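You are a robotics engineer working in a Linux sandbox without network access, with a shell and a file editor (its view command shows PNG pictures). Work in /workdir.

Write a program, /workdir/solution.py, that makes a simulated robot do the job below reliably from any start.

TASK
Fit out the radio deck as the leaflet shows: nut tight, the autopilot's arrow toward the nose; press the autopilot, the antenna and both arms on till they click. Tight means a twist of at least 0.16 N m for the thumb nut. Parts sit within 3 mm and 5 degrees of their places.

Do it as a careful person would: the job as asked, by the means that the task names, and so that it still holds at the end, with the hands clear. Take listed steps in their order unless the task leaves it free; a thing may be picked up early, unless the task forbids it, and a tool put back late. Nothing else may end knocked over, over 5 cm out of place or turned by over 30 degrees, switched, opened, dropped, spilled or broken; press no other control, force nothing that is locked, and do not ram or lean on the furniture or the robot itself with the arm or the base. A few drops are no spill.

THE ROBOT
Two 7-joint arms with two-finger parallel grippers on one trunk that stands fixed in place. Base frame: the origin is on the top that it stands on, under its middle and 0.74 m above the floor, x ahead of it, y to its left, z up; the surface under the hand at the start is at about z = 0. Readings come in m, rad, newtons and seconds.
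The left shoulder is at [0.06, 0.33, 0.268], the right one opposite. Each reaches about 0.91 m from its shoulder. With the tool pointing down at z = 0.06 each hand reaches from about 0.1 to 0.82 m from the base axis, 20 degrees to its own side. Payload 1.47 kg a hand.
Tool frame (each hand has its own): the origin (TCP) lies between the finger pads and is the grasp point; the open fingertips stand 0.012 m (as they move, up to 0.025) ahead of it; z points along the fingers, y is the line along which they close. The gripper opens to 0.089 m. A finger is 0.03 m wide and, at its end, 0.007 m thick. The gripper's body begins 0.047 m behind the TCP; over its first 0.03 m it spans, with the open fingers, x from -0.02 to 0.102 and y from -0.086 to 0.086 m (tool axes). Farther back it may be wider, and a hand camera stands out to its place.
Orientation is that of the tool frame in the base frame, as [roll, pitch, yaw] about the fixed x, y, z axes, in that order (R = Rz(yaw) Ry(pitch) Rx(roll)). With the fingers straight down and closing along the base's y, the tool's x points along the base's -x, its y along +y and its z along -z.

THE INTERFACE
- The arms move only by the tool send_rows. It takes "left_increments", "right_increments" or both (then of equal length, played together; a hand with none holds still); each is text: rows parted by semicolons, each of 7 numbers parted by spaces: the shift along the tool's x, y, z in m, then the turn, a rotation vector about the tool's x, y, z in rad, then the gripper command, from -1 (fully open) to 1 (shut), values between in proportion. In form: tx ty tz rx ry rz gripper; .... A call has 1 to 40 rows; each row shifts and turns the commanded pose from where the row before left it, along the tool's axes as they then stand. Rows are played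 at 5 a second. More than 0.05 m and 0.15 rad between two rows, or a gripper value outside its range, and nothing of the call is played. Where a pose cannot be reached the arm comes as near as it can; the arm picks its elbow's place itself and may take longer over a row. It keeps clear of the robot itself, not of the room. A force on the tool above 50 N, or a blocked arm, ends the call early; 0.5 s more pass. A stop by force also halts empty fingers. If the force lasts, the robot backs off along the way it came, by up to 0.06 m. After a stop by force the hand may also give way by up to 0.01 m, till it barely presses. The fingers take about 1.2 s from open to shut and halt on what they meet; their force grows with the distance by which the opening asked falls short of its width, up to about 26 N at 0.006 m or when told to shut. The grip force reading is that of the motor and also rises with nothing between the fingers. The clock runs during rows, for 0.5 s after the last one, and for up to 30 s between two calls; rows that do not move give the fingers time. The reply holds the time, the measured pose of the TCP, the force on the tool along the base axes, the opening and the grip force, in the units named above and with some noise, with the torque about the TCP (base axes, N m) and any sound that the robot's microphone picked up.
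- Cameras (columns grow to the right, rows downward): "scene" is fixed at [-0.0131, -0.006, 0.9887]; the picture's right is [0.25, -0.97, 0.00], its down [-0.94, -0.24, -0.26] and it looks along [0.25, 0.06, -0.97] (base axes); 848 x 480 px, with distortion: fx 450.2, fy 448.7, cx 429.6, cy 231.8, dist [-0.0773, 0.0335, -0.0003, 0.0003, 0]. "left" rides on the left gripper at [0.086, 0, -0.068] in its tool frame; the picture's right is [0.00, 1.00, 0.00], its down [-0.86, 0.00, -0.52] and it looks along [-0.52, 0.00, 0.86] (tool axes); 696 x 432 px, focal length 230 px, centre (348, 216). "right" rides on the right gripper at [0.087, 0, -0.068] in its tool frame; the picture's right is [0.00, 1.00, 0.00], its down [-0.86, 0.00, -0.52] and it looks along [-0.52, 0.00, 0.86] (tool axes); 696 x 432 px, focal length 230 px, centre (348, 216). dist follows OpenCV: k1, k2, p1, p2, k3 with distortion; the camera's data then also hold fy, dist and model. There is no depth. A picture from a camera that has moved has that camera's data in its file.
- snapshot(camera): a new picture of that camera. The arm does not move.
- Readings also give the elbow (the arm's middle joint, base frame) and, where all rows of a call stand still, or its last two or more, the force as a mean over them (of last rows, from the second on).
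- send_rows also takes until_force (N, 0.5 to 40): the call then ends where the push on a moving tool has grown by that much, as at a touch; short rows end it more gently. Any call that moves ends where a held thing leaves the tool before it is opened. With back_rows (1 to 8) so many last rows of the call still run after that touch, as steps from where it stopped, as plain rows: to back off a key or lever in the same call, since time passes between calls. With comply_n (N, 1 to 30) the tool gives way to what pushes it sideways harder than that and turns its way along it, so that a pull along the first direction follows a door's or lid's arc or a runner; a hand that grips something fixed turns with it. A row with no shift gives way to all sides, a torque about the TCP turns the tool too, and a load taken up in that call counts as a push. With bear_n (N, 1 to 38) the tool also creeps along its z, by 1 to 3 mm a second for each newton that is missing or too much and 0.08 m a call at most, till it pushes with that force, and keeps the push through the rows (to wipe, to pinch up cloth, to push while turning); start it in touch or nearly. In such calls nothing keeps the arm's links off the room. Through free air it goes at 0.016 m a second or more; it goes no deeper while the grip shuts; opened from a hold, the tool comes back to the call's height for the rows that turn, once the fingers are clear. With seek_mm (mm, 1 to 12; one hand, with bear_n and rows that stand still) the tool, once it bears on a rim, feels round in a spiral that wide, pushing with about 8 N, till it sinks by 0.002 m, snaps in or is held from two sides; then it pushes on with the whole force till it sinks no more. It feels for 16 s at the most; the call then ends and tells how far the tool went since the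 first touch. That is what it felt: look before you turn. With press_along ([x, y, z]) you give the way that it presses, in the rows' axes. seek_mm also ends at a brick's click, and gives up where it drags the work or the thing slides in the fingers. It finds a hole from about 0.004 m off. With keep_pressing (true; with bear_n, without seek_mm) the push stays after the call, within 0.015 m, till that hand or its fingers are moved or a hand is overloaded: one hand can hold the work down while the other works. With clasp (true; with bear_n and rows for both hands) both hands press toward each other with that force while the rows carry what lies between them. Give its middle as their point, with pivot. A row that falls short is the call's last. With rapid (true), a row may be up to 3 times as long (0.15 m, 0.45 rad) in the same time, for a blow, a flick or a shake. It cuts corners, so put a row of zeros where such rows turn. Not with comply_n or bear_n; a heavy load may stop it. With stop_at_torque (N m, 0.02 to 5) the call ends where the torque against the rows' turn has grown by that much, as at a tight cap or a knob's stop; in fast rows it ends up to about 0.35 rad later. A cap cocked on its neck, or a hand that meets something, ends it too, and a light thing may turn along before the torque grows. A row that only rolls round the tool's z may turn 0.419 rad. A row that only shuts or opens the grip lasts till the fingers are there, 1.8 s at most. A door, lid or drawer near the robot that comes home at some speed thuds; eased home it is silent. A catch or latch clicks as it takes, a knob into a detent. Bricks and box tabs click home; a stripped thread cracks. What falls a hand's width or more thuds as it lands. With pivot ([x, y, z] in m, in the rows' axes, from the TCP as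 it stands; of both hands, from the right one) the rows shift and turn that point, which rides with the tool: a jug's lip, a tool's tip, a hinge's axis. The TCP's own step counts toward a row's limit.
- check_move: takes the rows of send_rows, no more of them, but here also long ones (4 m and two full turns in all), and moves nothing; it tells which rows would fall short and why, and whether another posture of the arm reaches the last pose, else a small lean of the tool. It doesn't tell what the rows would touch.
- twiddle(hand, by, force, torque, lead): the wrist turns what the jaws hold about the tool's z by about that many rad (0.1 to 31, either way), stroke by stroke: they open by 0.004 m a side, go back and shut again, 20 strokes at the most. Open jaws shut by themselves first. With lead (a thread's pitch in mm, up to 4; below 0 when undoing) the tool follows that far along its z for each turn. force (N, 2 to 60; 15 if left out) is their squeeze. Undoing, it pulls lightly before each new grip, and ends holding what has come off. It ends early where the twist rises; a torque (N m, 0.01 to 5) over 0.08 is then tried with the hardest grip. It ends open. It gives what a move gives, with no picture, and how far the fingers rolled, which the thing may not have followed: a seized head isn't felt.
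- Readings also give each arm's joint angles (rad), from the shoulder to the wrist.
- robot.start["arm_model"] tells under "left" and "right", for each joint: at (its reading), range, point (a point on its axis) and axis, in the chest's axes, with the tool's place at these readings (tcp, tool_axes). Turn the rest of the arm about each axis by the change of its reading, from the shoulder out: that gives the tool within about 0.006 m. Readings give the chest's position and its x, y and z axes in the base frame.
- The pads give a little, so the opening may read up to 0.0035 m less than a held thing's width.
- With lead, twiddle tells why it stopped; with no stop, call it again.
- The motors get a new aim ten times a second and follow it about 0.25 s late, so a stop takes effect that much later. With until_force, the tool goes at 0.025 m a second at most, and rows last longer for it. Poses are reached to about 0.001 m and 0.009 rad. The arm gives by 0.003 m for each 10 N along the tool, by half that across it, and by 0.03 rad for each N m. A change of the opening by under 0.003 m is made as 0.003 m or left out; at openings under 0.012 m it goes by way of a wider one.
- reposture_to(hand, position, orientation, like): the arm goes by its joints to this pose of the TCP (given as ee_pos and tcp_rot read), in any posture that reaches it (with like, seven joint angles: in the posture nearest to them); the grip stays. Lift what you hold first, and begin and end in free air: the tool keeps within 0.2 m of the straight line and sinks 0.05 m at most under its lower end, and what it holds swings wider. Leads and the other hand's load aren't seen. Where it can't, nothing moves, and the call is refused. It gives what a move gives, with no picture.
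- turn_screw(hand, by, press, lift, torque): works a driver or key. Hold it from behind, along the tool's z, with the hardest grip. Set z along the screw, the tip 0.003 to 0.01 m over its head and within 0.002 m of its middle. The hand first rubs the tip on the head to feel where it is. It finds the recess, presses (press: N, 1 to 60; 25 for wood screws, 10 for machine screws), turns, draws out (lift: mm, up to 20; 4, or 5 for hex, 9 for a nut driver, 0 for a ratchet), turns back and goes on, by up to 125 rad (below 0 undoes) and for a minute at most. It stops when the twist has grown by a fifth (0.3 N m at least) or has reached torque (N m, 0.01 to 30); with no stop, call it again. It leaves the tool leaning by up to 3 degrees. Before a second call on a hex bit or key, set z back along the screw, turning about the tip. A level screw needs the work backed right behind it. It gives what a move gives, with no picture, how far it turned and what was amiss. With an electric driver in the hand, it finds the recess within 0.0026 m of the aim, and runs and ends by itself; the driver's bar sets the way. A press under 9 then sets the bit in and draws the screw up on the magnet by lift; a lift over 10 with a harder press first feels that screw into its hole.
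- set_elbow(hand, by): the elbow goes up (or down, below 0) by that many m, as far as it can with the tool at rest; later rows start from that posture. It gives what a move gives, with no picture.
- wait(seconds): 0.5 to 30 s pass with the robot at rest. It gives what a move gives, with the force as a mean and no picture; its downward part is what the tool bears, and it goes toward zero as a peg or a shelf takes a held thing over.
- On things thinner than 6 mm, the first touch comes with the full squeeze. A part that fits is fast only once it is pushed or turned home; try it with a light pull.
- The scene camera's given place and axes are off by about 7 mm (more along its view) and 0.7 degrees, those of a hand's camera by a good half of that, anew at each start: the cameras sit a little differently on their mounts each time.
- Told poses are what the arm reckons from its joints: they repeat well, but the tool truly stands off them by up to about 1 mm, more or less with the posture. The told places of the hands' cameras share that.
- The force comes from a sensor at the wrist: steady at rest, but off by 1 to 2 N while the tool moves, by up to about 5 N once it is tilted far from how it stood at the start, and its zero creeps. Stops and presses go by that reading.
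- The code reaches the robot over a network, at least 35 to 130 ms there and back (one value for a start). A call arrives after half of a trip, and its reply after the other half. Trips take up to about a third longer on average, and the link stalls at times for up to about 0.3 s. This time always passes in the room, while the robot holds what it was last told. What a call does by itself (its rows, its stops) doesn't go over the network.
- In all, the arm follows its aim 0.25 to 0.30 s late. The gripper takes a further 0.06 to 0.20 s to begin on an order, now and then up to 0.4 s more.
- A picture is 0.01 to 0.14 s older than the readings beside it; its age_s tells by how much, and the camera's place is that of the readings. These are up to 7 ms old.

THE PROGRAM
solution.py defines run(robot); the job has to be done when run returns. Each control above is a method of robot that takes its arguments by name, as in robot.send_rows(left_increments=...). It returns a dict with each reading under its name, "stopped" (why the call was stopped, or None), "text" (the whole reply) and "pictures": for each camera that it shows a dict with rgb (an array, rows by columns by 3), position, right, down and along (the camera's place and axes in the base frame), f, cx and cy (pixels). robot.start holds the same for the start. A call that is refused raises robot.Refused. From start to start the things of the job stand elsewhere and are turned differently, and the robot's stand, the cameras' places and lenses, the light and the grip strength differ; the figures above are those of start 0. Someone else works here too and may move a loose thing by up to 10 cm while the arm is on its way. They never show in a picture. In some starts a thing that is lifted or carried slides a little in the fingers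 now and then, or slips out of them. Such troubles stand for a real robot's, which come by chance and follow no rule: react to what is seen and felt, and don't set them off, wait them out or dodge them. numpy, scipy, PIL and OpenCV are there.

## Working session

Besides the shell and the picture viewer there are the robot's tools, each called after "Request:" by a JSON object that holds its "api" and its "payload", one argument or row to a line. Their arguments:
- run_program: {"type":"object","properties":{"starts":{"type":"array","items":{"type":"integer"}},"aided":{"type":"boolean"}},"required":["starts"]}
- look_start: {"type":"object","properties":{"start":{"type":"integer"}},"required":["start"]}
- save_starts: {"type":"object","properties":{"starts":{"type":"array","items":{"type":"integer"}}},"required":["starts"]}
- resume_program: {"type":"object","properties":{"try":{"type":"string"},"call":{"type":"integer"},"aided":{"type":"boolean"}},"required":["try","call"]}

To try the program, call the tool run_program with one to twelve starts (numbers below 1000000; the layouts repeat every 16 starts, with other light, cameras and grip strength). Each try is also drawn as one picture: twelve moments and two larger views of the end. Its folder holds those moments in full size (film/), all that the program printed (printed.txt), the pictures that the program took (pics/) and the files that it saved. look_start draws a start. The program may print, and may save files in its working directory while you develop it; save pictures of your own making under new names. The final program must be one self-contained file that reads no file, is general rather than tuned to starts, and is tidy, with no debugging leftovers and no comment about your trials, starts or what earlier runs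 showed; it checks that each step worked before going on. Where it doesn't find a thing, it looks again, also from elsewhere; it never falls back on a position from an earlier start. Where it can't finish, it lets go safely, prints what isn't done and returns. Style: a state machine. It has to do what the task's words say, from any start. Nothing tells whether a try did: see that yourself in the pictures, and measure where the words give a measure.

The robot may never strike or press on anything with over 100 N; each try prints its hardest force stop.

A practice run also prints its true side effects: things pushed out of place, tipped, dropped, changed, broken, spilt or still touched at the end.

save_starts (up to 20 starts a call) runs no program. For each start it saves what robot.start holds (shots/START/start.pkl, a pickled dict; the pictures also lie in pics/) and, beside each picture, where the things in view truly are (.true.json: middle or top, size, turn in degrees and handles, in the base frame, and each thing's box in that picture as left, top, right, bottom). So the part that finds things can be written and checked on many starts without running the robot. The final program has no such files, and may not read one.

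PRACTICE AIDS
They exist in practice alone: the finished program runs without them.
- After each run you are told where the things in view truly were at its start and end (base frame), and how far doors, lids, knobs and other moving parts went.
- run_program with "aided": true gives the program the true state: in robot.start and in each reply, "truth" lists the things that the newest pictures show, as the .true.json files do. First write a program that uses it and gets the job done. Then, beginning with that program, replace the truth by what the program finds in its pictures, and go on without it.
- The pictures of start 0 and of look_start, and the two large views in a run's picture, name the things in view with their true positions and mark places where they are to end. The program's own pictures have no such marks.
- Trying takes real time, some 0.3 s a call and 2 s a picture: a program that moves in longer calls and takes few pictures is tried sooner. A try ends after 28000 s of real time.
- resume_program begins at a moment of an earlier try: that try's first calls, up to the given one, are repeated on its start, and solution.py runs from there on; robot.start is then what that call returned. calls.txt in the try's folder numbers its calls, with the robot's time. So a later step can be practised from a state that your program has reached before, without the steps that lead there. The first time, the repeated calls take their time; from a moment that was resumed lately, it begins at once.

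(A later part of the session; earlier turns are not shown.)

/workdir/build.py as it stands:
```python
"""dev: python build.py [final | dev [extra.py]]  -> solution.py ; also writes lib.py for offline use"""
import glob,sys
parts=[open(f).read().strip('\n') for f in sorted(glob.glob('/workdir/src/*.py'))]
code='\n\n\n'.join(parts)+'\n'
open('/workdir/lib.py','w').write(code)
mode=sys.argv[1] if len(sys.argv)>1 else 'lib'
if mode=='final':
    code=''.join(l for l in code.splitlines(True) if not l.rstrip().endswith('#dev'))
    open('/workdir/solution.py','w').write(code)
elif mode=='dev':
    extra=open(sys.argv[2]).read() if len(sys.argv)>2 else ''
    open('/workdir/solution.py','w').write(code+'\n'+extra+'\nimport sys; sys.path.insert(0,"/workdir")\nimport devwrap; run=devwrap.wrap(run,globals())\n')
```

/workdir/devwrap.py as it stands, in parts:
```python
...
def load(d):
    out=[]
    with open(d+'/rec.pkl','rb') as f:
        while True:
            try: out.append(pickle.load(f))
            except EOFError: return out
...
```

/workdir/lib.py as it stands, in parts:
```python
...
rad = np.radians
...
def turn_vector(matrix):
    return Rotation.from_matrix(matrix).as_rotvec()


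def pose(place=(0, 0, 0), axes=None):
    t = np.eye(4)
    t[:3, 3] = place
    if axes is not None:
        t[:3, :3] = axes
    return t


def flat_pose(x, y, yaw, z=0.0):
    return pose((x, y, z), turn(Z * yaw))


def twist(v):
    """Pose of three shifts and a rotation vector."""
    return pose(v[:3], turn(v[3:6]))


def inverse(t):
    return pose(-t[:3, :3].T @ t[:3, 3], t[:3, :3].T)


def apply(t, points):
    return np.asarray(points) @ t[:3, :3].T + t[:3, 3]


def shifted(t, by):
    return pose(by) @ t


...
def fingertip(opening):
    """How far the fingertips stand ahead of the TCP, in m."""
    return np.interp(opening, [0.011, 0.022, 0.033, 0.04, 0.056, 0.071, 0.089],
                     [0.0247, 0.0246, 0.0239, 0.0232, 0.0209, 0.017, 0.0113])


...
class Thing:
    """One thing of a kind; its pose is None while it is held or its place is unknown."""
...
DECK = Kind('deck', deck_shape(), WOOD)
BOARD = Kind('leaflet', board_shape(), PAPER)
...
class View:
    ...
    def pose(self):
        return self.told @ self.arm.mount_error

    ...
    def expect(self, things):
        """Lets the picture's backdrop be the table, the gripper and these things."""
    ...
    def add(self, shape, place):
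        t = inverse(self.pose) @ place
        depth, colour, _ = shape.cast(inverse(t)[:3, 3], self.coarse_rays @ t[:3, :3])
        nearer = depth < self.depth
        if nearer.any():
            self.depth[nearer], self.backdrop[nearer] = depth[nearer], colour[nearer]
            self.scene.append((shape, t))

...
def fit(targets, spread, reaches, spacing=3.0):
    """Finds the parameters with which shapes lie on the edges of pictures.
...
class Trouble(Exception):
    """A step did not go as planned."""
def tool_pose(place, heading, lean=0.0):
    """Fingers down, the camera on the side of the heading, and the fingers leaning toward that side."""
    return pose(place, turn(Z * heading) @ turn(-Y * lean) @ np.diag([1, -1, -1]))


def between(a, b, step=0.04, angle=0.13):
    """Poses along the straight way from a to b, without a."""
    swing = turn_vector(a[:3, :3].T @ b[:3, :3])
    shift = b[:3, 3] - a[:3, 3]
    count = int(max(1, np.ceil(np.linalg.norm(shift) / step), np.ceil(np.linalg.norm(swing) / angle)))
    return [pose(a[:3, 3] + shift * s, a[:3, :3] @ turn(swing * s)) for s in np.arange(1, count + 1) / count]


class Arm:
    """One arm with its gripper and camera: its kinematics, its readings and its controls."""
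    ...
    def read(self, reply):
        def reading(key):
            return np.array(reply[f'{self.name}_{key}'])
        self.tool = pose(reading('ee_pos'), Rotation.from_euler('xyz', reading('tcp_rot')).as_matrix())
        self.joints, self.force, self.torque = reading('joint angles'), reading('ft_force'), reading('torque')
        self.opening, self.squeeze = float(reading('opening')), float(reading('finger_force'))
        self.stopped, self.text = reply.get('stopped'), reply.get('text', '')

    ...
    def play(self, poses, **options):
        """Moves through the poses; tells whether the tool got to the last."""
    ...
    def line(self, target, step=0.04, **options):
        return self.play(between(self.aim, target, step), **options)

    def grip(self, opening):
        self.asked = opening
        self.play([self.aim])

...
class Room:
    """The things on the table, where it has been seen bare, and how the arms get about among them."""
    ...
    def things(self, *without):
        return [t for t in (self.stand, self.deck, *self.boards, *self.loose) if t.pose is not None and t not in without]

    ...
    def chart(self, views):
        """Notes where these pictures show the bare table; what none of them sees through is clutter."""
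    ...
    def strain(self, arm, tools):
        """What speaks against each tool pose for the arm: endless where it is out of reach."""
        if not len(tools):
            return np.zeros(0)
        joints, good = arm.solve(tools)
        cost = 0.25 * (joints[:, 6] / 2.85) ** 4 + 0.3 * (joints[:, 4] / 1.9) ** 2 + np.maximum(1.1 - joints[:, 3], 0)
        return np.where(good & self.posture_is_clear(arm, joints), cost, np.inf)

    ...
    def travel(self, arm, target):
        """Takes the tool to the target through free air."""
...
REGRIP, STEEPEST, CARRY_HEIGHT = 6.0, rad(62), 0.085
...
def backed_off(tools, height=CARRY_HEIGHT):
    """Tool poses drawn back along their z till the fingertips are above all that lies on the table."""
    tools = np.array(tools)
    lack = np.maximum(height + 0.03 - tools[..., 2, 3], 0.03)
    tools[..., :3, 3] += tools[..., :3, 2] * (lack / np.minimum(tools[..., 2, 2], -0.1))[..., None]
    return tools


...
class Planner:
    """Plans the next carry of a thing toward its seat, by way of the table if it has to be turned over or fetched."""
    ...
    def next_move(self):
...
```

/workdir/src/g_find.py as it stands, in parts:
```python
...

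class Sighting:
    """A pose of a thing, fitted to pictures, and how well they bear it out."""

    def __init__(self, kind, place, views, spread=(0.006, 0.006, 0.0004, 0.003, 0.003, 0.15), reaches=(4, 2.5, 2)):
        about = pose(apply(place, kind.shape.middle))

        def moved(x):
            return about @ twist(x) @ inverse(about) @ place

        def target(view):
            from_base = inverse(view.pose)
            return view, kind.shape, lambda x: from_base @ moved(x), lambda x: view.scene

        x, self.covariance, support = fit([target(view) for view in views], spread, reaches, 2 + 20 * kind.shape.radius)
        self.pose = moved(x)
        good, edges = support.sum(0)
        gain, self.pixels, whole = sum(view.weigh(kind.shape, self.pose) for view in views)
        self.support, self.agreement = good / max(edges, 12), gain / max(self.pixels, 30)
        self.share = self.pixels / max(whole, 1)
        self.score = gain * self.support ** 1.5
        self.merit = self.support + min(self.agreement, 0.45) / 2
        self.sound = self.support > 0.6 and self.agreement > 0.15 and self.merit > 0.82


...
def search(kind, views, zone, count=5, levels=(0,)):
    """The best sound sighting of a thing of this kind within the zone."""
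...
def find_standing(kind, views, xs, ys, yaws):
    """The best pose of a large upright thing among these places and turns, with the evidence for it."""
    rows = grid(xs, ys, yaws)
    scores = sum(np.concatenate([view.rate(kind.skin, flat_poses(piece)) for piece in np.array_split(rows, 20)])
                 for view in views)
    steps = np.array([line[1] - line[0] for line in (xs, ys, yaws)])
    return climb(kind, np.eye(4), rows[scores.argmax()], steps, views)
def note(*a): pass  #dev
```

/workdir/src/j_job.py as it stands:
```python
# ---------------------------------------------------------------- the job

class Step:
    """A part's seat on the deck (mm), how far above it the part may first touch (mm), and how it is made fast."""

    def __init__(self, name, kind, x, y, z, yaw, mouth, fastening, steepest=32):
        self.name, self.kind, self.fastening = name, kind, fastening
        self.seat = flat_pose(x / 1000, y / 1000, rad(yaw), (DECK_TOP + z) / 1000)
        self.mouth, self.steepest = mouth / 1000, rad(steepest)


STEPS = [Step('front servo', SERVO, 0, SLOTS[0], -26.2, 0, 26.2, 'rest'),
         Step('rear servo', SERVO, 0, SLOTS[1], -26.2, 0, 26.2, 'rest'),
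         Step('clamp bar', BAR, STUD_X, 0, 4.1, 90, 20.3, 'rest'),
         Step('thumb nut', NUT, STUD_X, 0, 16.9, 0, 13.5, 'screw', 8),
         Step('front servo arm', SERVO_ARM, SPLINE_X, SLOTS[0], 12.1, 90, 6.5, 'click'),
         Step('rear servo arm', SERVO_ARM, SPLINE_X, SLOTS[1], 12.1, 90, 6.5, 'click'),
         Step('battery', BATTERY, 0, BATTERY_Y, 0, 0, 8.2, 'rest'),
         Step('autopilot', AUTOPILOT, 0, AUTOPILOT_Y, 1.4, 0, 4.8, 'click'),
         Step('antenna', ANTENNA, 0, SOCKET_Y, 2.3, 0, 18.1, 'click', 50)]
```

View /workdir/view/a.png

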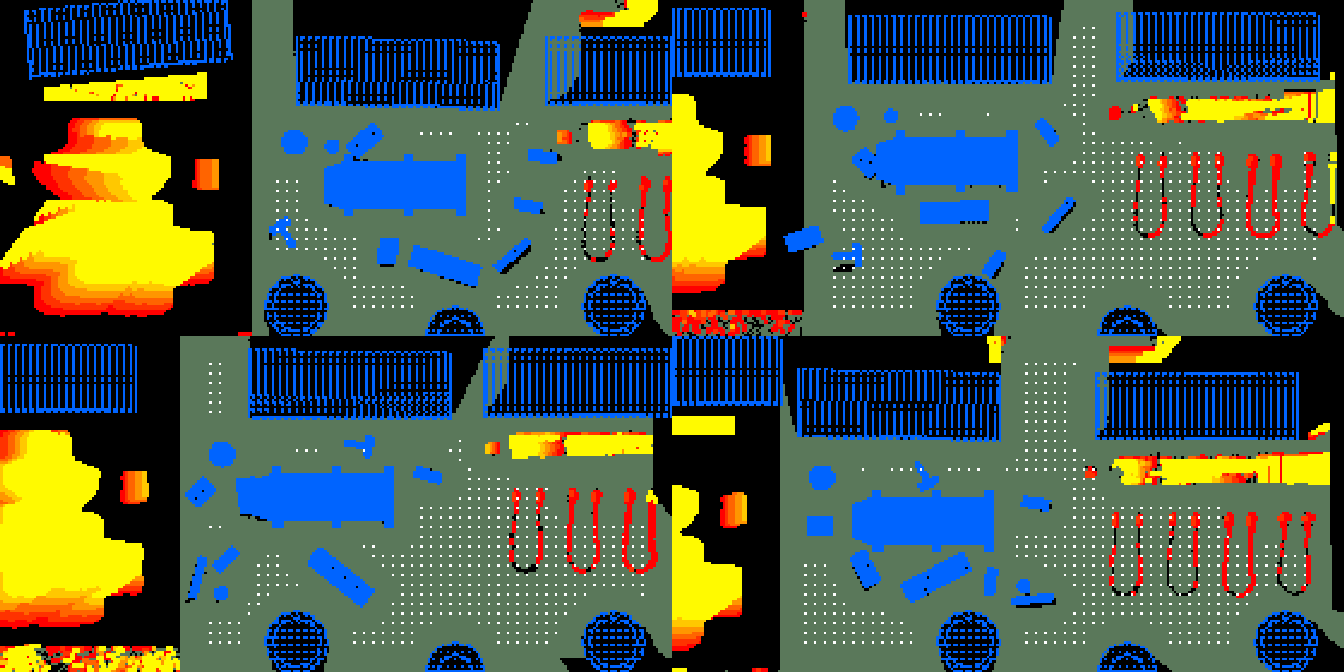

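```bash
cd /workdir && python - <<'E'
p='/workdir/src/g_find.py'; s=open(p).read()
s=s.replace("""    def __init__(self, kind, place, views, spread=(0.006, 0.006, 0.0004, 0.003, 0.003, 0.15), reaches=(4, 2.5, 2)):
        about = pose(apply(place, kind.shape.middle))
""","""    def __init__(self, kind, place, views, spread=LYING, reaches=(4, 2.5, 2), axes=None):
        about = pose(apply(place, kind.shape.middle), axes)
""")
s=s.replace('''class Sighting:''','''# How far a pose may be off, in shifts and turns: of a thing that lies still, that is held, that is fixed and that is free
LYING, HELD = (0.006, 0.006, 0.0004, 0.003, 0.003, 0.15), (0.002, 0.001, 0.002, 0.02, 0.08, 0.05)
FIXED, FREE = (0.002, 0.002, 0.001, 0.002, 0.002, 0.005), (0.003, 0.003, 0.003, 0.1, 0.1, 0.1)


class Sighting:''')
s=s.replace("def note(*a): pass  #dev\n",'''

def calibrate(arm, views, deck, others, doubt):
    """Finds how the hand's camera sits on its mount, from pictures of the deck; returns the deck's pose as it sees it."""
    def target(view):
        def from_base(x):
            return inverse(view.told @ twist(x[:6]))

        def scene(x):
            return [(view.gripper, from_base(x) @ view.tool)] + [(t.shape, from_base(x) @ t.pose) for t in others]

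        return view, deck.shape, lambda x: from_base(x) @ deck.pose @ flat_pose(*x[6:]), scene

    x, _, support = fit([target(view) for view in views], [0.004] * 3 + [0.01] * 3 + doubt, (12, 8, 5, 3, 2, 2))
    note('calibrated', arm.name, x * 1000, support.T)  #dev
    if support[:, 0].sum() < max(0.7 * support[:, 1].sum(), 200):
        raise Trouble(f'the {arm.name} camera does not see the deck well')
    arm.mount_error, arm.calibrated = twist(x[:6]), True
    return deck.pose @ flat_pose(*x[6:])
def note(*a): pass  #dev
def mm(v): return np.round(np.asarray(v) * 1000, 1)  #dev
def diff(a, b, c=(0, 0, 0)): return f'{mm(apply(b, c) - apply(a, c))} {np.degrees(turn_vector(b[:3, :3] @ a[:3, :3].T)).round(1)}'  #dev
def tell(s): return f'sup {s.support:.2f} agr {s.agreement:.2f} px {s.pixels:.0f} share {s.share:.2f} sd {mm(np.sqrt(np.diag(s.covariance))[:3])}'  #dev
''')
open(p,'w').write(s)
p='/workdir/src/j_job.py'; s=open(p).read()
s+='''

class Job:
    """The state machine: each state does its piece of work and returns the next state."""

    def __init__(self, robot):
        self.robot = robot
        self.arms = self.left, self.right = Arm(robot, 'left'), Arm(robot, 'right')
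        self.room = Room(self.arms)
        self.todo, self.thing, self.move = list(STEPS), None, None
        self.working = None

    def run(self):
        state = self.clear_view
        while state:
            note('STATE', state.__name__)  #dev
            state = state()

    @property
    def step(self):
        return self.todo[0]

    # ---- helpers

    def look(self, arm, *without):
        view = arm.look()
        view.expect(self.room.things(*without))
        return view

    def looks(self, arm, poses):
        """Pictures from those of the poses that the arm can reach."""
        views = []
        for place in poses:
            if np.isfinite(self.room.strain(arm, place[None])[0]):
                self.room.travel(arm, place)
                views.append(self.look(arm))
        return views

    def parking(self, arm):
        if arm is self.left:
            return tool_pose((0.1, 0.72, 0.33), rad(85))
        deck_y = np.inf if self.room.deck.pose is None else self.room.deck.pose[1, 3]
        return tool_pose((0.3, min(-0.33, deck_y - 0.55), 0.4), 0)

    def use(self, arm):
        """Gets the other arm out of the way."""
        if self.working not in (None, arm):
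            self.room.travel(self.working, self.parking(self.working))
        self.working = arm

    def circuit(self, arm):
        """Three poses near the deck with the hand turned different ways."""
        offset = (apply(self.room.deck.pose, (0, 0.085, 0)) - arm.shoulder)[:2]
        place = (*(arm.shoulder[:2] + offset * min(1, 0.58 / np.linalg.norm(offset))), 0.16)
        return [tool_pose(place, np.arctan2(offset[1], offset[0]) + rad(k)) for k in (-110, 0, 110)]

    def overview(self):
        deck = self.room.deck.pose
        return ([tool_pose(apply(deck, (0.03, y, 0.23)), 0) for y in (-0.14, 0.09, 0.32)]
                + [tool_pose(apply(deck, (0.08, y, 0.26)), 0, rad(31)) for y in (0.28, -0.06)])

    def find_boards(self, views):
        room = self.room
        room.boards = []
        for view in views:
            view.expect(room.things())
        x, y = room.deck.pose[:2, 3]
        for _ in range(3):
            evidence, place = find_standing(BOARD, views, x + np.arange(0.11, 0.27, 0.015), y + np.arange(-0.7, 0.9, 0.03),
                                            rad([-3, 0, 3]))
            place = Sighting(BOARD, place, views, (0.01, 0.02, 0.0004, 0.003, 0.003, 0.05), (12, 8, 5, 3)).pose
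            note('board', round(evidence), place[:2, 3])  #dev
            if evidence > 1500:
                room.boards.append(Thing(BOARD, place))
                for view in views:
                    view.add(BOARD.shape, place)

    def find_missing(self, views, zone):
        for thing in self.room.loose:
            if thing.pose is None and (sighting := search(thing.kind, views, zone)):
                thing.pose = sighting.pose
                for view in views:
                    view.add(thing.shape, thing.pose)

    def bench(self):
        x, y = self.room.deck.pose[:2, 3]
        return (0.04, y - 0.29), (x + 0.25, y + 0.42)

    # ---- states

    def clear_view(self):
        for arm in self.arms[::-1]:
            arm.line(shifted(arm.aim, Z * max(0.01, 0.34 - arm.aim[2, 3])))
        self.room.travel(self.right, self.parking(self.right))
        self.working = self.left
        return self.find_deck

    def find_deck(self):
        room = self.room
        for y in (0.22, 0.45, 0.0):
            views = self.looks(self.left, [tool_pose((0.33, y, 0.32), 0, rad(31))])
            evidence, place = find_standing(DECK, views, np.arange(0.2, 0.5, 0.015), np.arange(-0.2, 0.6, 0.015),
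                                            rad(np.arange(-24, 25, 6)))
            if evidence > 2000:
                room.deck.pose = place
                self.find_boards(views)
                self.first_views = views
                return self.survey
        raise Trouble('the deck is not to be seen')

    def survey(self):
        room = self.room
        room.travel(self.right, self.parking(self.right))
        views = self.looks(self.left, self.circuit(self.left) + self.overview())
        room.deck.pose = calibrate(self.left, views[:6], room.deck, [], [0.01, 0.01, 0.03])
        views += self.first_views
        self.find_boards(views[-3:])
        for view in views:
            view.expect(room.things())
        self.find_missing(views, self.bench())
        room.chart(views)
        return self.choose

    def choose(self):
        if not self.todo:
            return self.finish
        note('==== STEP', self.step.name)  #dev
        self.thing = next(t for t in self.room.loose if t.kind is self.step.kind and not t.fixed)
        return self.plan

    def plan(self):
        seat = self.room.deck.pose @ self.step.seat
        self.move = m = Planner(self.room, self.arms, self.thing, seat, self.step.steepest).next_move()
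        note('move', m.arm.name, round(m.cost, 1), 'final' if m.final else m.target[:3, 3], 'tip', mm(apply(m.grip, (0, 0, fingertip(m.width)))), 'z', m.grip[:3, 2], m.width, m.spare, m.release, m.way_out)  #dev
        return self.approach

    def approach(self):
        move, thing, room = self.move, self.thing, self.room
        arm = move.arm
        self.use(arm)
        if not arm.calibrated:
            calibrate(arm, self.looks(arm, self.circuit(arm)), room.deck, room.things(room.deck), [0.001, 0.001, 0.003])
        room.travel(arm, backed_off(move.source @ move.grip))
        arm.grip(move.width + 2 * move.spare)
        view = self.look(arm, thing)
        sighting = Sighting(thing.kind, move.source, [view])
        note('hover', diff(move.source, sighting.pose), tell(sighting))  #dev
        if not sighting.sound:
            raise Trouble('lost')
        thing.pose = move.source = sighting.pose
        return self.grasp

    def grasp(self):
        move, thing = self.move, self.thing
        arm, tool = move.arm, move.source @ move.grip
        if not arm.play([backed_off(tool)] + between(backed_off(tool), tool, 0.02), until_force=6):
            raise Trouble('blocked')
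        arm.grip(0)
        if not -0.0035 < arm.opening - move.width < 0.002:
            raise Trouble('missed')
        arm.load, arm.in_hand, thing.pose = thing, inverse(arm.tool) @ move.source, None
        self.feel(arm, self.look(arm))  #dev
        aside = shifted(tool, move.way_out)
        rise = CARRY_HEIGHT - apply(move.source, thing.shape.corners)[:, 2].min()
        arm.play((between(tool, aside, 0.008) if move.way_out.any() else []) + between(aside, shifted(aside, Z * rise), 0.015))
        return self.carry

    def feel(self, arm, view):
        place = view.tool @ arm.in_hand
        sighting = Sighting(arm.load.kind, place, [view], HELD, axes=view.tool[:3, :3])
        note('in hand', diff(arm.in_hand, inverse(view.tool) @ sighting.pose, arm.load.shape.middle), tell(sighting))  #dev
        return sighting

    def carry(self):
        move, thing = self.move, self.thing
        arm = move.arm
        rise = max(CARRY_HEIGHT - apply(move.target, thing.shape.corners)[:, 2].min(), 0.03)
        self.room.travel(arm, shifted(move.target @ inverse(arm.in_hand), Z * rise))
        return self.insert if move.final else self.set_down

    def set_down(self):
        move = self.move
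        arm = move.arm
        self.feel(arm, self.look(arm))
        tool = move.target @ inverse(arm.in_hand)
        arm.line(shifted(tool, Z * 0.012), 0.015)
        arm.line(shifted(tool, -Z * 0.001), 0.003, until_force=3)
        return self.let_go

    def insert(self):
        move, room, step = self.move, self.room, self.step
        arm = move.arm
        seat = inverse(room.deck.pose) @ move.target
        for k in range(2):
            view = self.look(arm, room.deck)
            view.add(self.thing.shape, view.tool @ arm.in_hand)
            deck = Sighting(DECK, room.deck.pose, [view], FIXED)
            note('deck', diff(room.deck.pose, deck.pose, seat[:3, 3]), tell(deck))  #dev
            view.expect(room.things())
            sighting = self.feel(arm, view)
            tool = deck.pose @ seat @ inverse(sighting.pose) @ view.tool
            if k == 0:
                arm.line(shifted(tool, Z * (step.mouth + 0.005)), 0.012)
        arm.play([shifted(tool, Z * h) for h in np.linspace(step.mouth + 0.003, -0.002, int(step.mouth / 0.003) + 3)], until_force=5)
        note('height', mm(arm.tool[:3, 3] - tool[:3, 3]))  #dev
        down = (arm.aim[:3, :3].T @ -Z).tolist()
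        if arm.tool[2, 3] - tool[2, 3] > max(step.mouth - 0.003, 0.003):
            arm.play([arm.aim] * 2, bear_n=10, seek_mm=4, press_along=down)
            arm.aim = arm.tool
            note('seek height', mm(arm.tool[:3, 3] - tool[:3, 3]))  #dev
        if step.fastening == 'click':
            arm.play([arm.aim] * 8, bear_n=30, press_along=down)
            arm.aim = arm.tool
            note('press height', mm(arm.tool[:3, 3] - tool[:3, 3]))  #dev
        if step.fastening == 'screw':
            for _ in range(3):
                arm.read(self.robot.twiddle(hand=arm.name, by=25, force=15, torque=0.22, lead=1.0))
                arm.aim = arm.tool
                note('twiddle height', mm(arm.tool[:3, 3] - tool[:3, 3]))  #dev
                if 'twist' in arm.text and 'ros' in arm.text: break
        move.target = deck.pose @ seat
        return self.let_go

    def let_go(self):
        move, thing = self.move, self.thing
        arm = move.arm
        arm.grip(move.width + 2 * move.release)
        thing.pose, arm.load = move.target, None
        arm.line(backed_off(arm.aim, 0.11), 0.015)
        sighting = Sighting(thing.kind, thing.pose, [self.look(arm, thing)], FREE)
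        note('left at', diff(thing.pose, sighting.pose), tell(sighting))  #dev
        if move.final:
            thing.fixed = True
            self.todo.pop(0)
            return self.choose
        return self.plan

    def finish(self):
        self.use(self.left)
        self.looks(self.left, self.circuit(self.left))


def run(robot):
    Job(robot).run()
'''
open(p,'w').write(s)
E
python build.py dev
```

```text
(no output)
```

Request:
{"api": "run_program", "payload": {
  "starts": [0],
  "aided": true
}}

```text
start 0: the program crashed; ended at 98 s after 57 calls; force stops 0; side effects: none; picture: runs/012_start0/film.png
truly, at the start (base frame, m): tail servo middle [0.27, -0.152, 0.022], turned -102.0 degrees; tail servo middle [0.372, -0.183, 0.022], turned -96.0 degrees; clamp bar middle [0.167, -0.119, 0.007], turned 131.0 degrees; battery pack middle [0.405, 0.187, 0.01], turned 40.0 degrees; servo arm middle [0.163, 0.072, 0.019], turned -108.0 degrees; servo arm middle [0.13, -0.031, 0.019], turned -108.0 degrees; thumb nut middle [0.394, 0.255, 0.01], turned -177.0 degrees; autopilot middle [0.176, 0.139, 0.009], turned 84.0 degrees; satellite antenna middle [0.21, 0.353, 0.021], turned -147.0 degrees; antenna holder middle [0.402, 0.335, 0.01], turned -90.0 degrees; radio deck leaflet middle [0.572, 0.118, 0.133], turned -92.0 degrees; receiver box middle [0.337, 0.51, 0.009], turned 0.0 degrees; blue mailer right lid wing middle [0.342, 0.62, 0.002], turned to 0.0 degrees (shut 90.0, open 0.0); yellow lead plug middle [0.319, -0.272, 0.005], turned -90.0 degrees; blue mailer right back ear middle [0.254, 0.61, 0.002], turned to 0.0 degrees (shut 90.0, open 0.0); blue mailer right inner wall middle [0.167, 0.531, 0.002], turned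 to 0.0 degrees (shut 90.0, open 0.0)
truly, at the end (base frame, m): tail servo middle [0.311, 0.069, 0.03], turned 0.0 degrees; tail servo middle [0.312, 0.012, 0.03], turned 0.0 degrees; clamp bar middle [0.112, -0.123, 0.007], turned 129.0 degrees; servo arm middle [0.163, 0.072, 0.019], turned -108.0 degrees; servo arm middle [0.13, -0.031, 0.019], turned -108.0 degrees; autopilot middle [0.176, 0.139, 0.009], turned 84.0 degrees; satellite antenna middle [0.21, 0.353, 0.021], turned -147.0 degrees; peg strip middle [0.146, 0.021, 0.01], turned -108.0 degrees; yellow signal lead middle [0.225, -0.296, 0.003]; yellow lead plug middle [0.319, -0.272, 0.005], turned -90.0 degrees; yellow lead plug middle [0.319, -0.32, 0.005], turned -90.0 degrees; blue signal lead middle [0.225, -0.412, 0.003]; blue lead plug middle [0.319, -0.388, 0.005], turned -90.0 degrees; blue lead plug middle [0.319, -0.436, 0.005], turned -90.0 degrees; wiring chart middle [0.578, -0.47, 0.133], turned -90.0 degrees
truly, parts that move: blue mailer right lid wing turns from 90 (shut) to 0 (open) degrees: 0 at the start, 0 to 0 on the way, 0 at the end; blue mailer right back ear turns from 90 (shut) to 0 (open) degrees: 0 at the start, 0 to 0 on the way, 0 at the end; blue mailer right inner wall turns from 90 (shut) to 0 (open) degrees: 0 at the start, 0 to 0 on the way, 0 at the end; blue mailer right wall top turns from 90 (shut) to 0 (open) degrees: 0 at the start, 0 to 0 on the way, 0 at the end
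Traceback (most recent call last):
  File "/workdir/devwrap.py", line 41, in wrapped
    try: run(Rec(robot,log))
         ~~~^^^^^^^^^^^^^^^^
  File "solution.py", line 1493, in run
    Job(robot).run()
    ~~~~~~~~~~~~~~^^
  File "solution.py", line 1266, in run
    state = state()
  File "solution.py", line 1409, in grasp
    raise Trouble('missed')
<run_path>.Trouble: missed
```

```bash
cd /workdir && grep -v "STATE\|snap" runs/012_start0/log.txt | cut -c1-260 | sed -n 12,200p | grep -v "^  File\|^    "
```

```text
  #13 reposture_to l n=1  t=24.5 p=[0.3423, -0.0965, 0.2296] f=[-0.2, -0.2, 0.4] w=0.0889 q3=0.099  | 
  #15 reposture_to l n=1  t=27.1 p=[0.3427, 0.1331, 0.2296] f=[-0.1, -0.2, 0.2] w=0.0889 q3=0.016  | 
  #17 reposture_to l n=1  t=29.8 p=[0.3421, 0.3639, 0.2296] f=[0.0, -0.3, 0.3] w=0.0889 q3=-0.003  | 
  #19 reposture_to l n=1  t=31.5 p=[0.3924, 0.3236, 0.2602] f=[-0.5, 0.1, 0.3] w=0.0889 q3=0.005  | 
  #21 reposture_to l n=1  t=34.2 p=[0.392, -0.017, 0.2601] f=[-0.7, 0.1, 0.2] w=0.0889 q3=0.044  | 
calibrated left [ 0.2884  0.5344 -0.3051 -0.631   6.9544 -4.3666 -0.6469 -3.0282 -0.2691] [[615 606 618 405 393 386]
 [620 623 638 419 397 389]]
board 85492 [0.4761 0.1215]
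board 14908 [0.4896 0.7035]
board 14580 [ 0.4815 -0.4025]
peg strip at [0.1445 0.0211 0.0002] up 1.00 score 3232 agree 0.47 support 0.94 px 7514 share 0.99
battery at [0.4048 0.1879 0.0001] up 1.00 score 4310 agree 0.42 support 0.97 px 10836 share 1.00
clamp bar at [ 0.1666 -0.1182  0.0001] up 1.00 score 1726 agree 0.60 support 0.94 px 3149 share 0.94
servo at [ 0.2696 -0.151   0.0001] up 1.00 score 1167 agree 0.58 support 0.93 px 2224 share 1.00
servo at [ 0.3722 -0.1818  0.0001] up 1.00 score 1598 agree 0.60 support 0.94 px 2930 share 0.99
antenna at [ 0.5966 -0.3152  0.0212] up -0.00 score 97 agree 0.39 support 0.40 px 991 share 0.62
antenna at [ 0.4539 -0.2419  0.0041] up 0.35 score 329 agree 0.23 support 0.52 px 3724 share 0.85
antenna at [0.1851 0.3374 0.0213] up 0.00 score 989 agree 0.37 support 0.93 px 2958 share 1.00
autopilot at [0.1753 0.14   0.0004] up 1.00 score 3137 agree 0.46 support 0.96 px 7285 share 0.95
antenna holder at [0.4018 0.3357 0.0006] up 1.00 score 2371 agree 0.53 support 1.00 px 4440 share 1.00
servo arm at [ 0.1286 -0.0301  0.0141] up 1.00 score 342 agree 0.53 support 0.99 px 656 share 0.94
servo arm at [ 0.4107 -0.2321  0.0001] up 1.00 score 161 agree 0.39 support 0.53 px 1087 share 1.00
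servo arm at [0.1623 0.0724 0.0141] up 1.00 score 277 agree 0.53 support 0.92 px 598 share 0.89
thumb nut at [0.3939 0.2557 0.0002] up 1.00 score 1001 agree 0.58 support 1.00 px 1727 share 1.00
==== STEP front servo
move left 1.7 final tip [ 6.   0.  28.4] z [ 0.  0. -1.] 0.02 0.006 0.003 [0. 0. 0.]
  #23 reposture_to l n=1  t=48.1 p=[0.2687, -0.1568, 0.115] f=[0.1, -0.1, 0.3] w=0.0889 q3=0.045  | 
  #24 send_rows l n=1  t=49.7 p=[0.2687, -0.1566, 0.1149] f=[0.1, -0.1, 0.2] w=0.0318 q3=0.045  | left joints allow a turn about the tool's z of: [2.618, -3.84]
hover [-0.3 -0.2 -0. ] [ 0. -0. -0.] sup 0.95 agr 0.62 px 1712 share 1.00 sd [0.1 0.3 0.4]
  #26 send_rows l n=5 {'until_force': 6} t=53.5 p=[0.2676, -0.1569, 0.0529] f=[0.1, -0.2, 0.2] w=0.0318 q3=0.051  | left joints allow a turn about the tool's z of: [3.142, -4.189]
  #27 send_rows l n=1  t=54.9 p=[0.2676, -0.1569, 0.0529] f=[0.0, 0.1, 0.4] w=0.0199 q3=0.051  | left joints allow a turn about the tool's z of: [3.142, -4.189]
in hand [ 1.   1.1 -0.4] [0.2 0.2 0.1] sup 0.87 agr 0.49 px 3497 share 0.99 sd [0.4 0.3 0.4]
  #29 send_rows l n=6  t=57.1 p=[0.2682, -0.1569, 0.1382] f=[-0.2, -0.1, -0.4] w=0.0199 q3=0.072  | left joints allow a turn about the tool's z of: [2.618, -3.84]
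  #30 reposture_to l n=1  t=59.4 p=[0.3175, 0.0687, 0.1375] f=[-0.2, 0.0, -0.1] w=0.0199 q3=-0.01  | 
deck [ 0.1 -0.3 -0.1] [0. 0. 0.] sup 0.96 agr 0.53 px 35760 share 0.96 sd [0.1 0.1 0.1]
in hand [ 0.6  1.1 -0.1] [ 0.2 -0.   0.1] sup 0.77 agr 0.19 px 3461 share 0.99 sd [0.4 0.3 0.5]
  #32 send_rows l n=4  t=61.3 p=[0.3169, 0.0691, 0.0919] f=[0.0, 0.0, -0.2] w=0.0199 q3=-0.003  | left joints allow a turn about the tool's z of: [3.84, -2.269]
deck [0.5 0.  0. ] [0.  0.1 0. ] sup 0.95 agr 0.53 px 51475 share 0.91 sd [0.1 0.1 0.1]
in hand [ 1.   1.1 -0.4] [-0.   0.3  0.1] sup 0.81 agr 0.29 px 3499 share 0.99 sd [0.4 0.3 0.4]
  #34 send_rows l n=11 {'until_force': 5} t=64.8 p=[0.3173, 0.0688, 0.061] f=[-0.2, -1.1, 1.0] w=0.0199 q3=-0.002 stopped in row 11 (left hand): the force on the tool changed by as much as was asked; the commanded pose now lies on the row's line, as far along 
height [-0.1 -0.6  0.1]
  #35 send_rows l n=1  t=65.8 p=[0.3168, 0.0696, 0.0609] f=[-0.2, 0.0, 0.1] w=0.0259 q3=-0.003  | left joints allow a turn about the tool's z of: [3.84, -2.269]
  #36 send_rows l n=6  t=67.6 p=[0.3177, 0.0698, 0.1404] f=[0.2, 0.1, 0.1] w=0.0259 q3=0.007  | left joints allow a turn about the tool's z of: [4.014, -2.269]
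left at [-0.6  0.7  0.3] [ 0.4 -0.2 -0.2] sup 0.93 agr 0.53 px 1416 share 0.96 sd [0.9 0.4 1.5]
==== STEP rear servo
move left 1.7 final tip [ 6.   0.  28.4] z [ 0.  0. -1.] 0.02 0.006 0.003 [0. 0. 0.]
  #38 reposture_to l n=1  t=70.5 p=[0.3719, -0.1873, 0.1143] f=[0.3, -0.1, 0.2] w=0.0259 q3=0.035  | 
  #39 send_rows l n=1  t=71.6 p=[0.3719, -0.1873, 0.1145] f=[0.2, 0.1, 0.3] w=0.0318 q3=0.035  | left joints allow a turn about the tool's z of: [2.793, -4.189]
hover [-0.2 -0.6  0. ] [ 0. -0.  0.] sup 0.94 agr 0.61 px 1722 share 1.00 sd [0.1 0.3 0.4]
  #41 send_rows l n=5 {'until_force': 6} t=75.2 p=[0.3715, -0.1881, 0.0528] f=[0.3, -0.2, 0.7] w=0.0318 q3=0.042  | left joints allow a turn about the tool's z of: [2.967, -4.189]
  #42 send_rows l n=1  t=76.4 p=[0.3715, -0.1881, 0.053] f=[0.4, -0.1, 0.8] w=0.0199 q3=0.042  | left joints allow a turn about the tool's z of: [2.967, -4.189]
in hand [0.2 0.5 0. ] [ 0.2 -0.2  0.2] sup 0.81 agr 0.44 px 3443 share 0.99 sd [0.4 0.3 0.4]
  #44 send_rows l n=6  t=78.5 p=[0.3712, -0.1884, 0.1388] f=[0.1, 0.3, -0.5] w=0.0199 q3=0.056  | left joints allow a turn about the tool's z of: [2.618, -4.189]
  #45 reposture_to l n=1  t=81.0 p=[0.3177, 0.0134, 0.138] f=[0.3, 0.1, -0.4] w=0.0199 q3=-0.052  | 
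deck [ 0.4 -0.3  0. ] [-0.  0.  0.] sup 0.93 agr 0.51 px 34848 share 0.93 sd [0.1 0.2 0.2]
in hand [0.1 0.6 0.1] [ 0.2 -0.2  0.1] sup 0.81 agr 0.32 px 3429 share 0.99 sd [0.4 0.3 0.4]
  #47 send_rows l n=4  t=83.0 p=[0.3179, 0.013, 0.0928] f=[0.2, -0.1, -0.5] w=0.0199 q3=-0.045  | left joints allow a turn about the tool's z of: [3.84, -2.094]
deck [0.3 0.1 0. ] [0. 0. 0.] sup 0.93 agr 0.51 px 43300 share 0.76 sd [0.1 0.1 0.1]
in hand [ 0.3  0.6 -0.1] [ 0.2  0.1 -0. ] sup 0.84 agr 0.35 px 3430 share 0.99 sd [0.4 0.2 0.4]
  #49 send_rows l n=11 {'until_force': 5} t=86.6 p=[0.3173, 0.0127, 0.0612] f=[0.4, -0.6, 0.9] w=0.0199 q3=-0.04 stopped in row 11 (left hand): the force on the tool changed by as much as was asked; the commanded pose now lies on the row's line, as far along a
height [-0.4 -0.9 -0.2]
  #50 send_rows l n=1  t=87.6 p=[0.3173, 0.0138, 0.0609] f=[0.3, 0.1, 0.0] w=0.0259 q3=-0.04  | left joints allow a turn about the tool's z of: [4.014, -2.094]
  #51 send_rows l n=6  t=89.4 p=[0.3174, 0.0141, 0.1397] f=[0.2, 0.1, 0.0] w=0.0259 q3=-0.03  | left joints allow a turn about the tool's z of: [3.84, -2.094]
left at [-0.2  0.4  0.1] [ 0.4 -0.2 -0.3] sup 0.95 agr 0.53 px 1418 share 0.97 sd [0.9 0.5 1.5]
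==== STEP clamp bar
move left 0.5 final tip [0.  0.  5.4] z [ 0.  0. -1.] 0.013 0.006 0.003 [0. 0. 0.]
  #53 reposture_to l n=1  t=91.4 p=[0.1658, -0.1188, 0.115] f=[0.0, 0.1, 0.6] w=0.0259 q3=0.038  | 
  #54 send_rows l n=1  t=92.2 p=[0.1667, -0.1186, 0.1149] f=[0.1, 0.0, 0.2] w=0.0259 q3=0.04  | left joints allow a turn about the tool's z of: [3.491, -2.618]
hover [ 0.3  0.1 -0.1] [-0. -0.  0.] sup 0.98 agr 0.61 px 1566 share 1.00 sd [0.2 0.2 0.4]
  #56 send_rows l n=6 {'until_force': 6} t=96.8 p=[0.1666, -0.1179, 0.0303] f=[0.0, 0.0, 0.2] w=0.0259 q3=0.047  | left joints allow a turn about the tool's z of: [4.189, -3.142]
  #57 send_rows l n=1  t=98.1 p=[0.1666, -0.118, 0.0303] f=[0.1, 0.0, 0.3] w=0.0 q3=0.047  | left joints allow a turn about the tool's z of: [4.189, -3.142]
Traceback (most recent call last):
<run_path>.Trouble: missed

cpu 19.9
```

```bash
cd /workdir && cat > dev/text.py <<'E'
import sys,devwrap,glob
d=glob.glob(f'/workdir/runs/{int(sys.argv[1]):03d}_start{sys.argv[2]}')[0]; c=devwrap.load(d)
for n in sys.argv[3:]:
    name,kw,r=c[int(n)]; print('#',n,name,{k:str(v)[:200] for k,v in kw.items()})
    print(r if isinstance(r,str) else (r['stopped'],[l for l in r['text'].split('\n') if not l.startswith(('right_','chest','truth','left_j','left_el'))], [k for k in r if not k.startswith(('left','right'))]))
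E
./py dev/text.py 12 0 34; ls runs/012_start0 | head -20; sed -n 53,58p runs/012_start0/calls.txt | cut -c1-200
```

```text
# 34 send_rows {'left_increments': '0.000078 -0.000258 0.002317 0.004274 -0.005669 -0.001347 1.000000;0.000017 0.000004 0.003120 0.000000 0.000000 0.000000 1.000000;0.000017 0.000004 0.003120 0.000000 0.000000 0.000000 1.000000;0.000017', 'until_force': '5'}
("stopped in row 11 (left hand): the force on the tool changed by as much as was asked; the commanded pose now lies on the row's line, as far along as the tool got", ['clock: 64.8', 'left_ee_pos: [0.3173, 0.0688, 0.061]', 'left_tcp_rot: [3.14, 0.004, 0.004]', 'left_ft_force: [-0.2, -1.1, 1.0]', 'left_torque: [0.0, -0.07, -0.02]', 'left_opening: 0.0199', 'left_finger_force: 26.0', "left joints allow a turn about the tool's z of: [3.84, -2.269]", "stopped in row 11 (left hand): the force on the tool changed by as much as was asked; the commanded pose now lies on the row's line, as far along as the tool got"], ['stopped', 'text', 'clock', 'chest position', 'chest axes', 'stopped in row 11 (left hand)', 'truth', 'pictures'])
calls.txt
film
film.png
log.txt
pics
printed.txt
rec.pkl
solution.py
53 91.4 s reposture_to
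54 92.2 s send_rows
55 92.2 s snapshot
56 96.8 s send_rows
57 98.1 s send_rows
```

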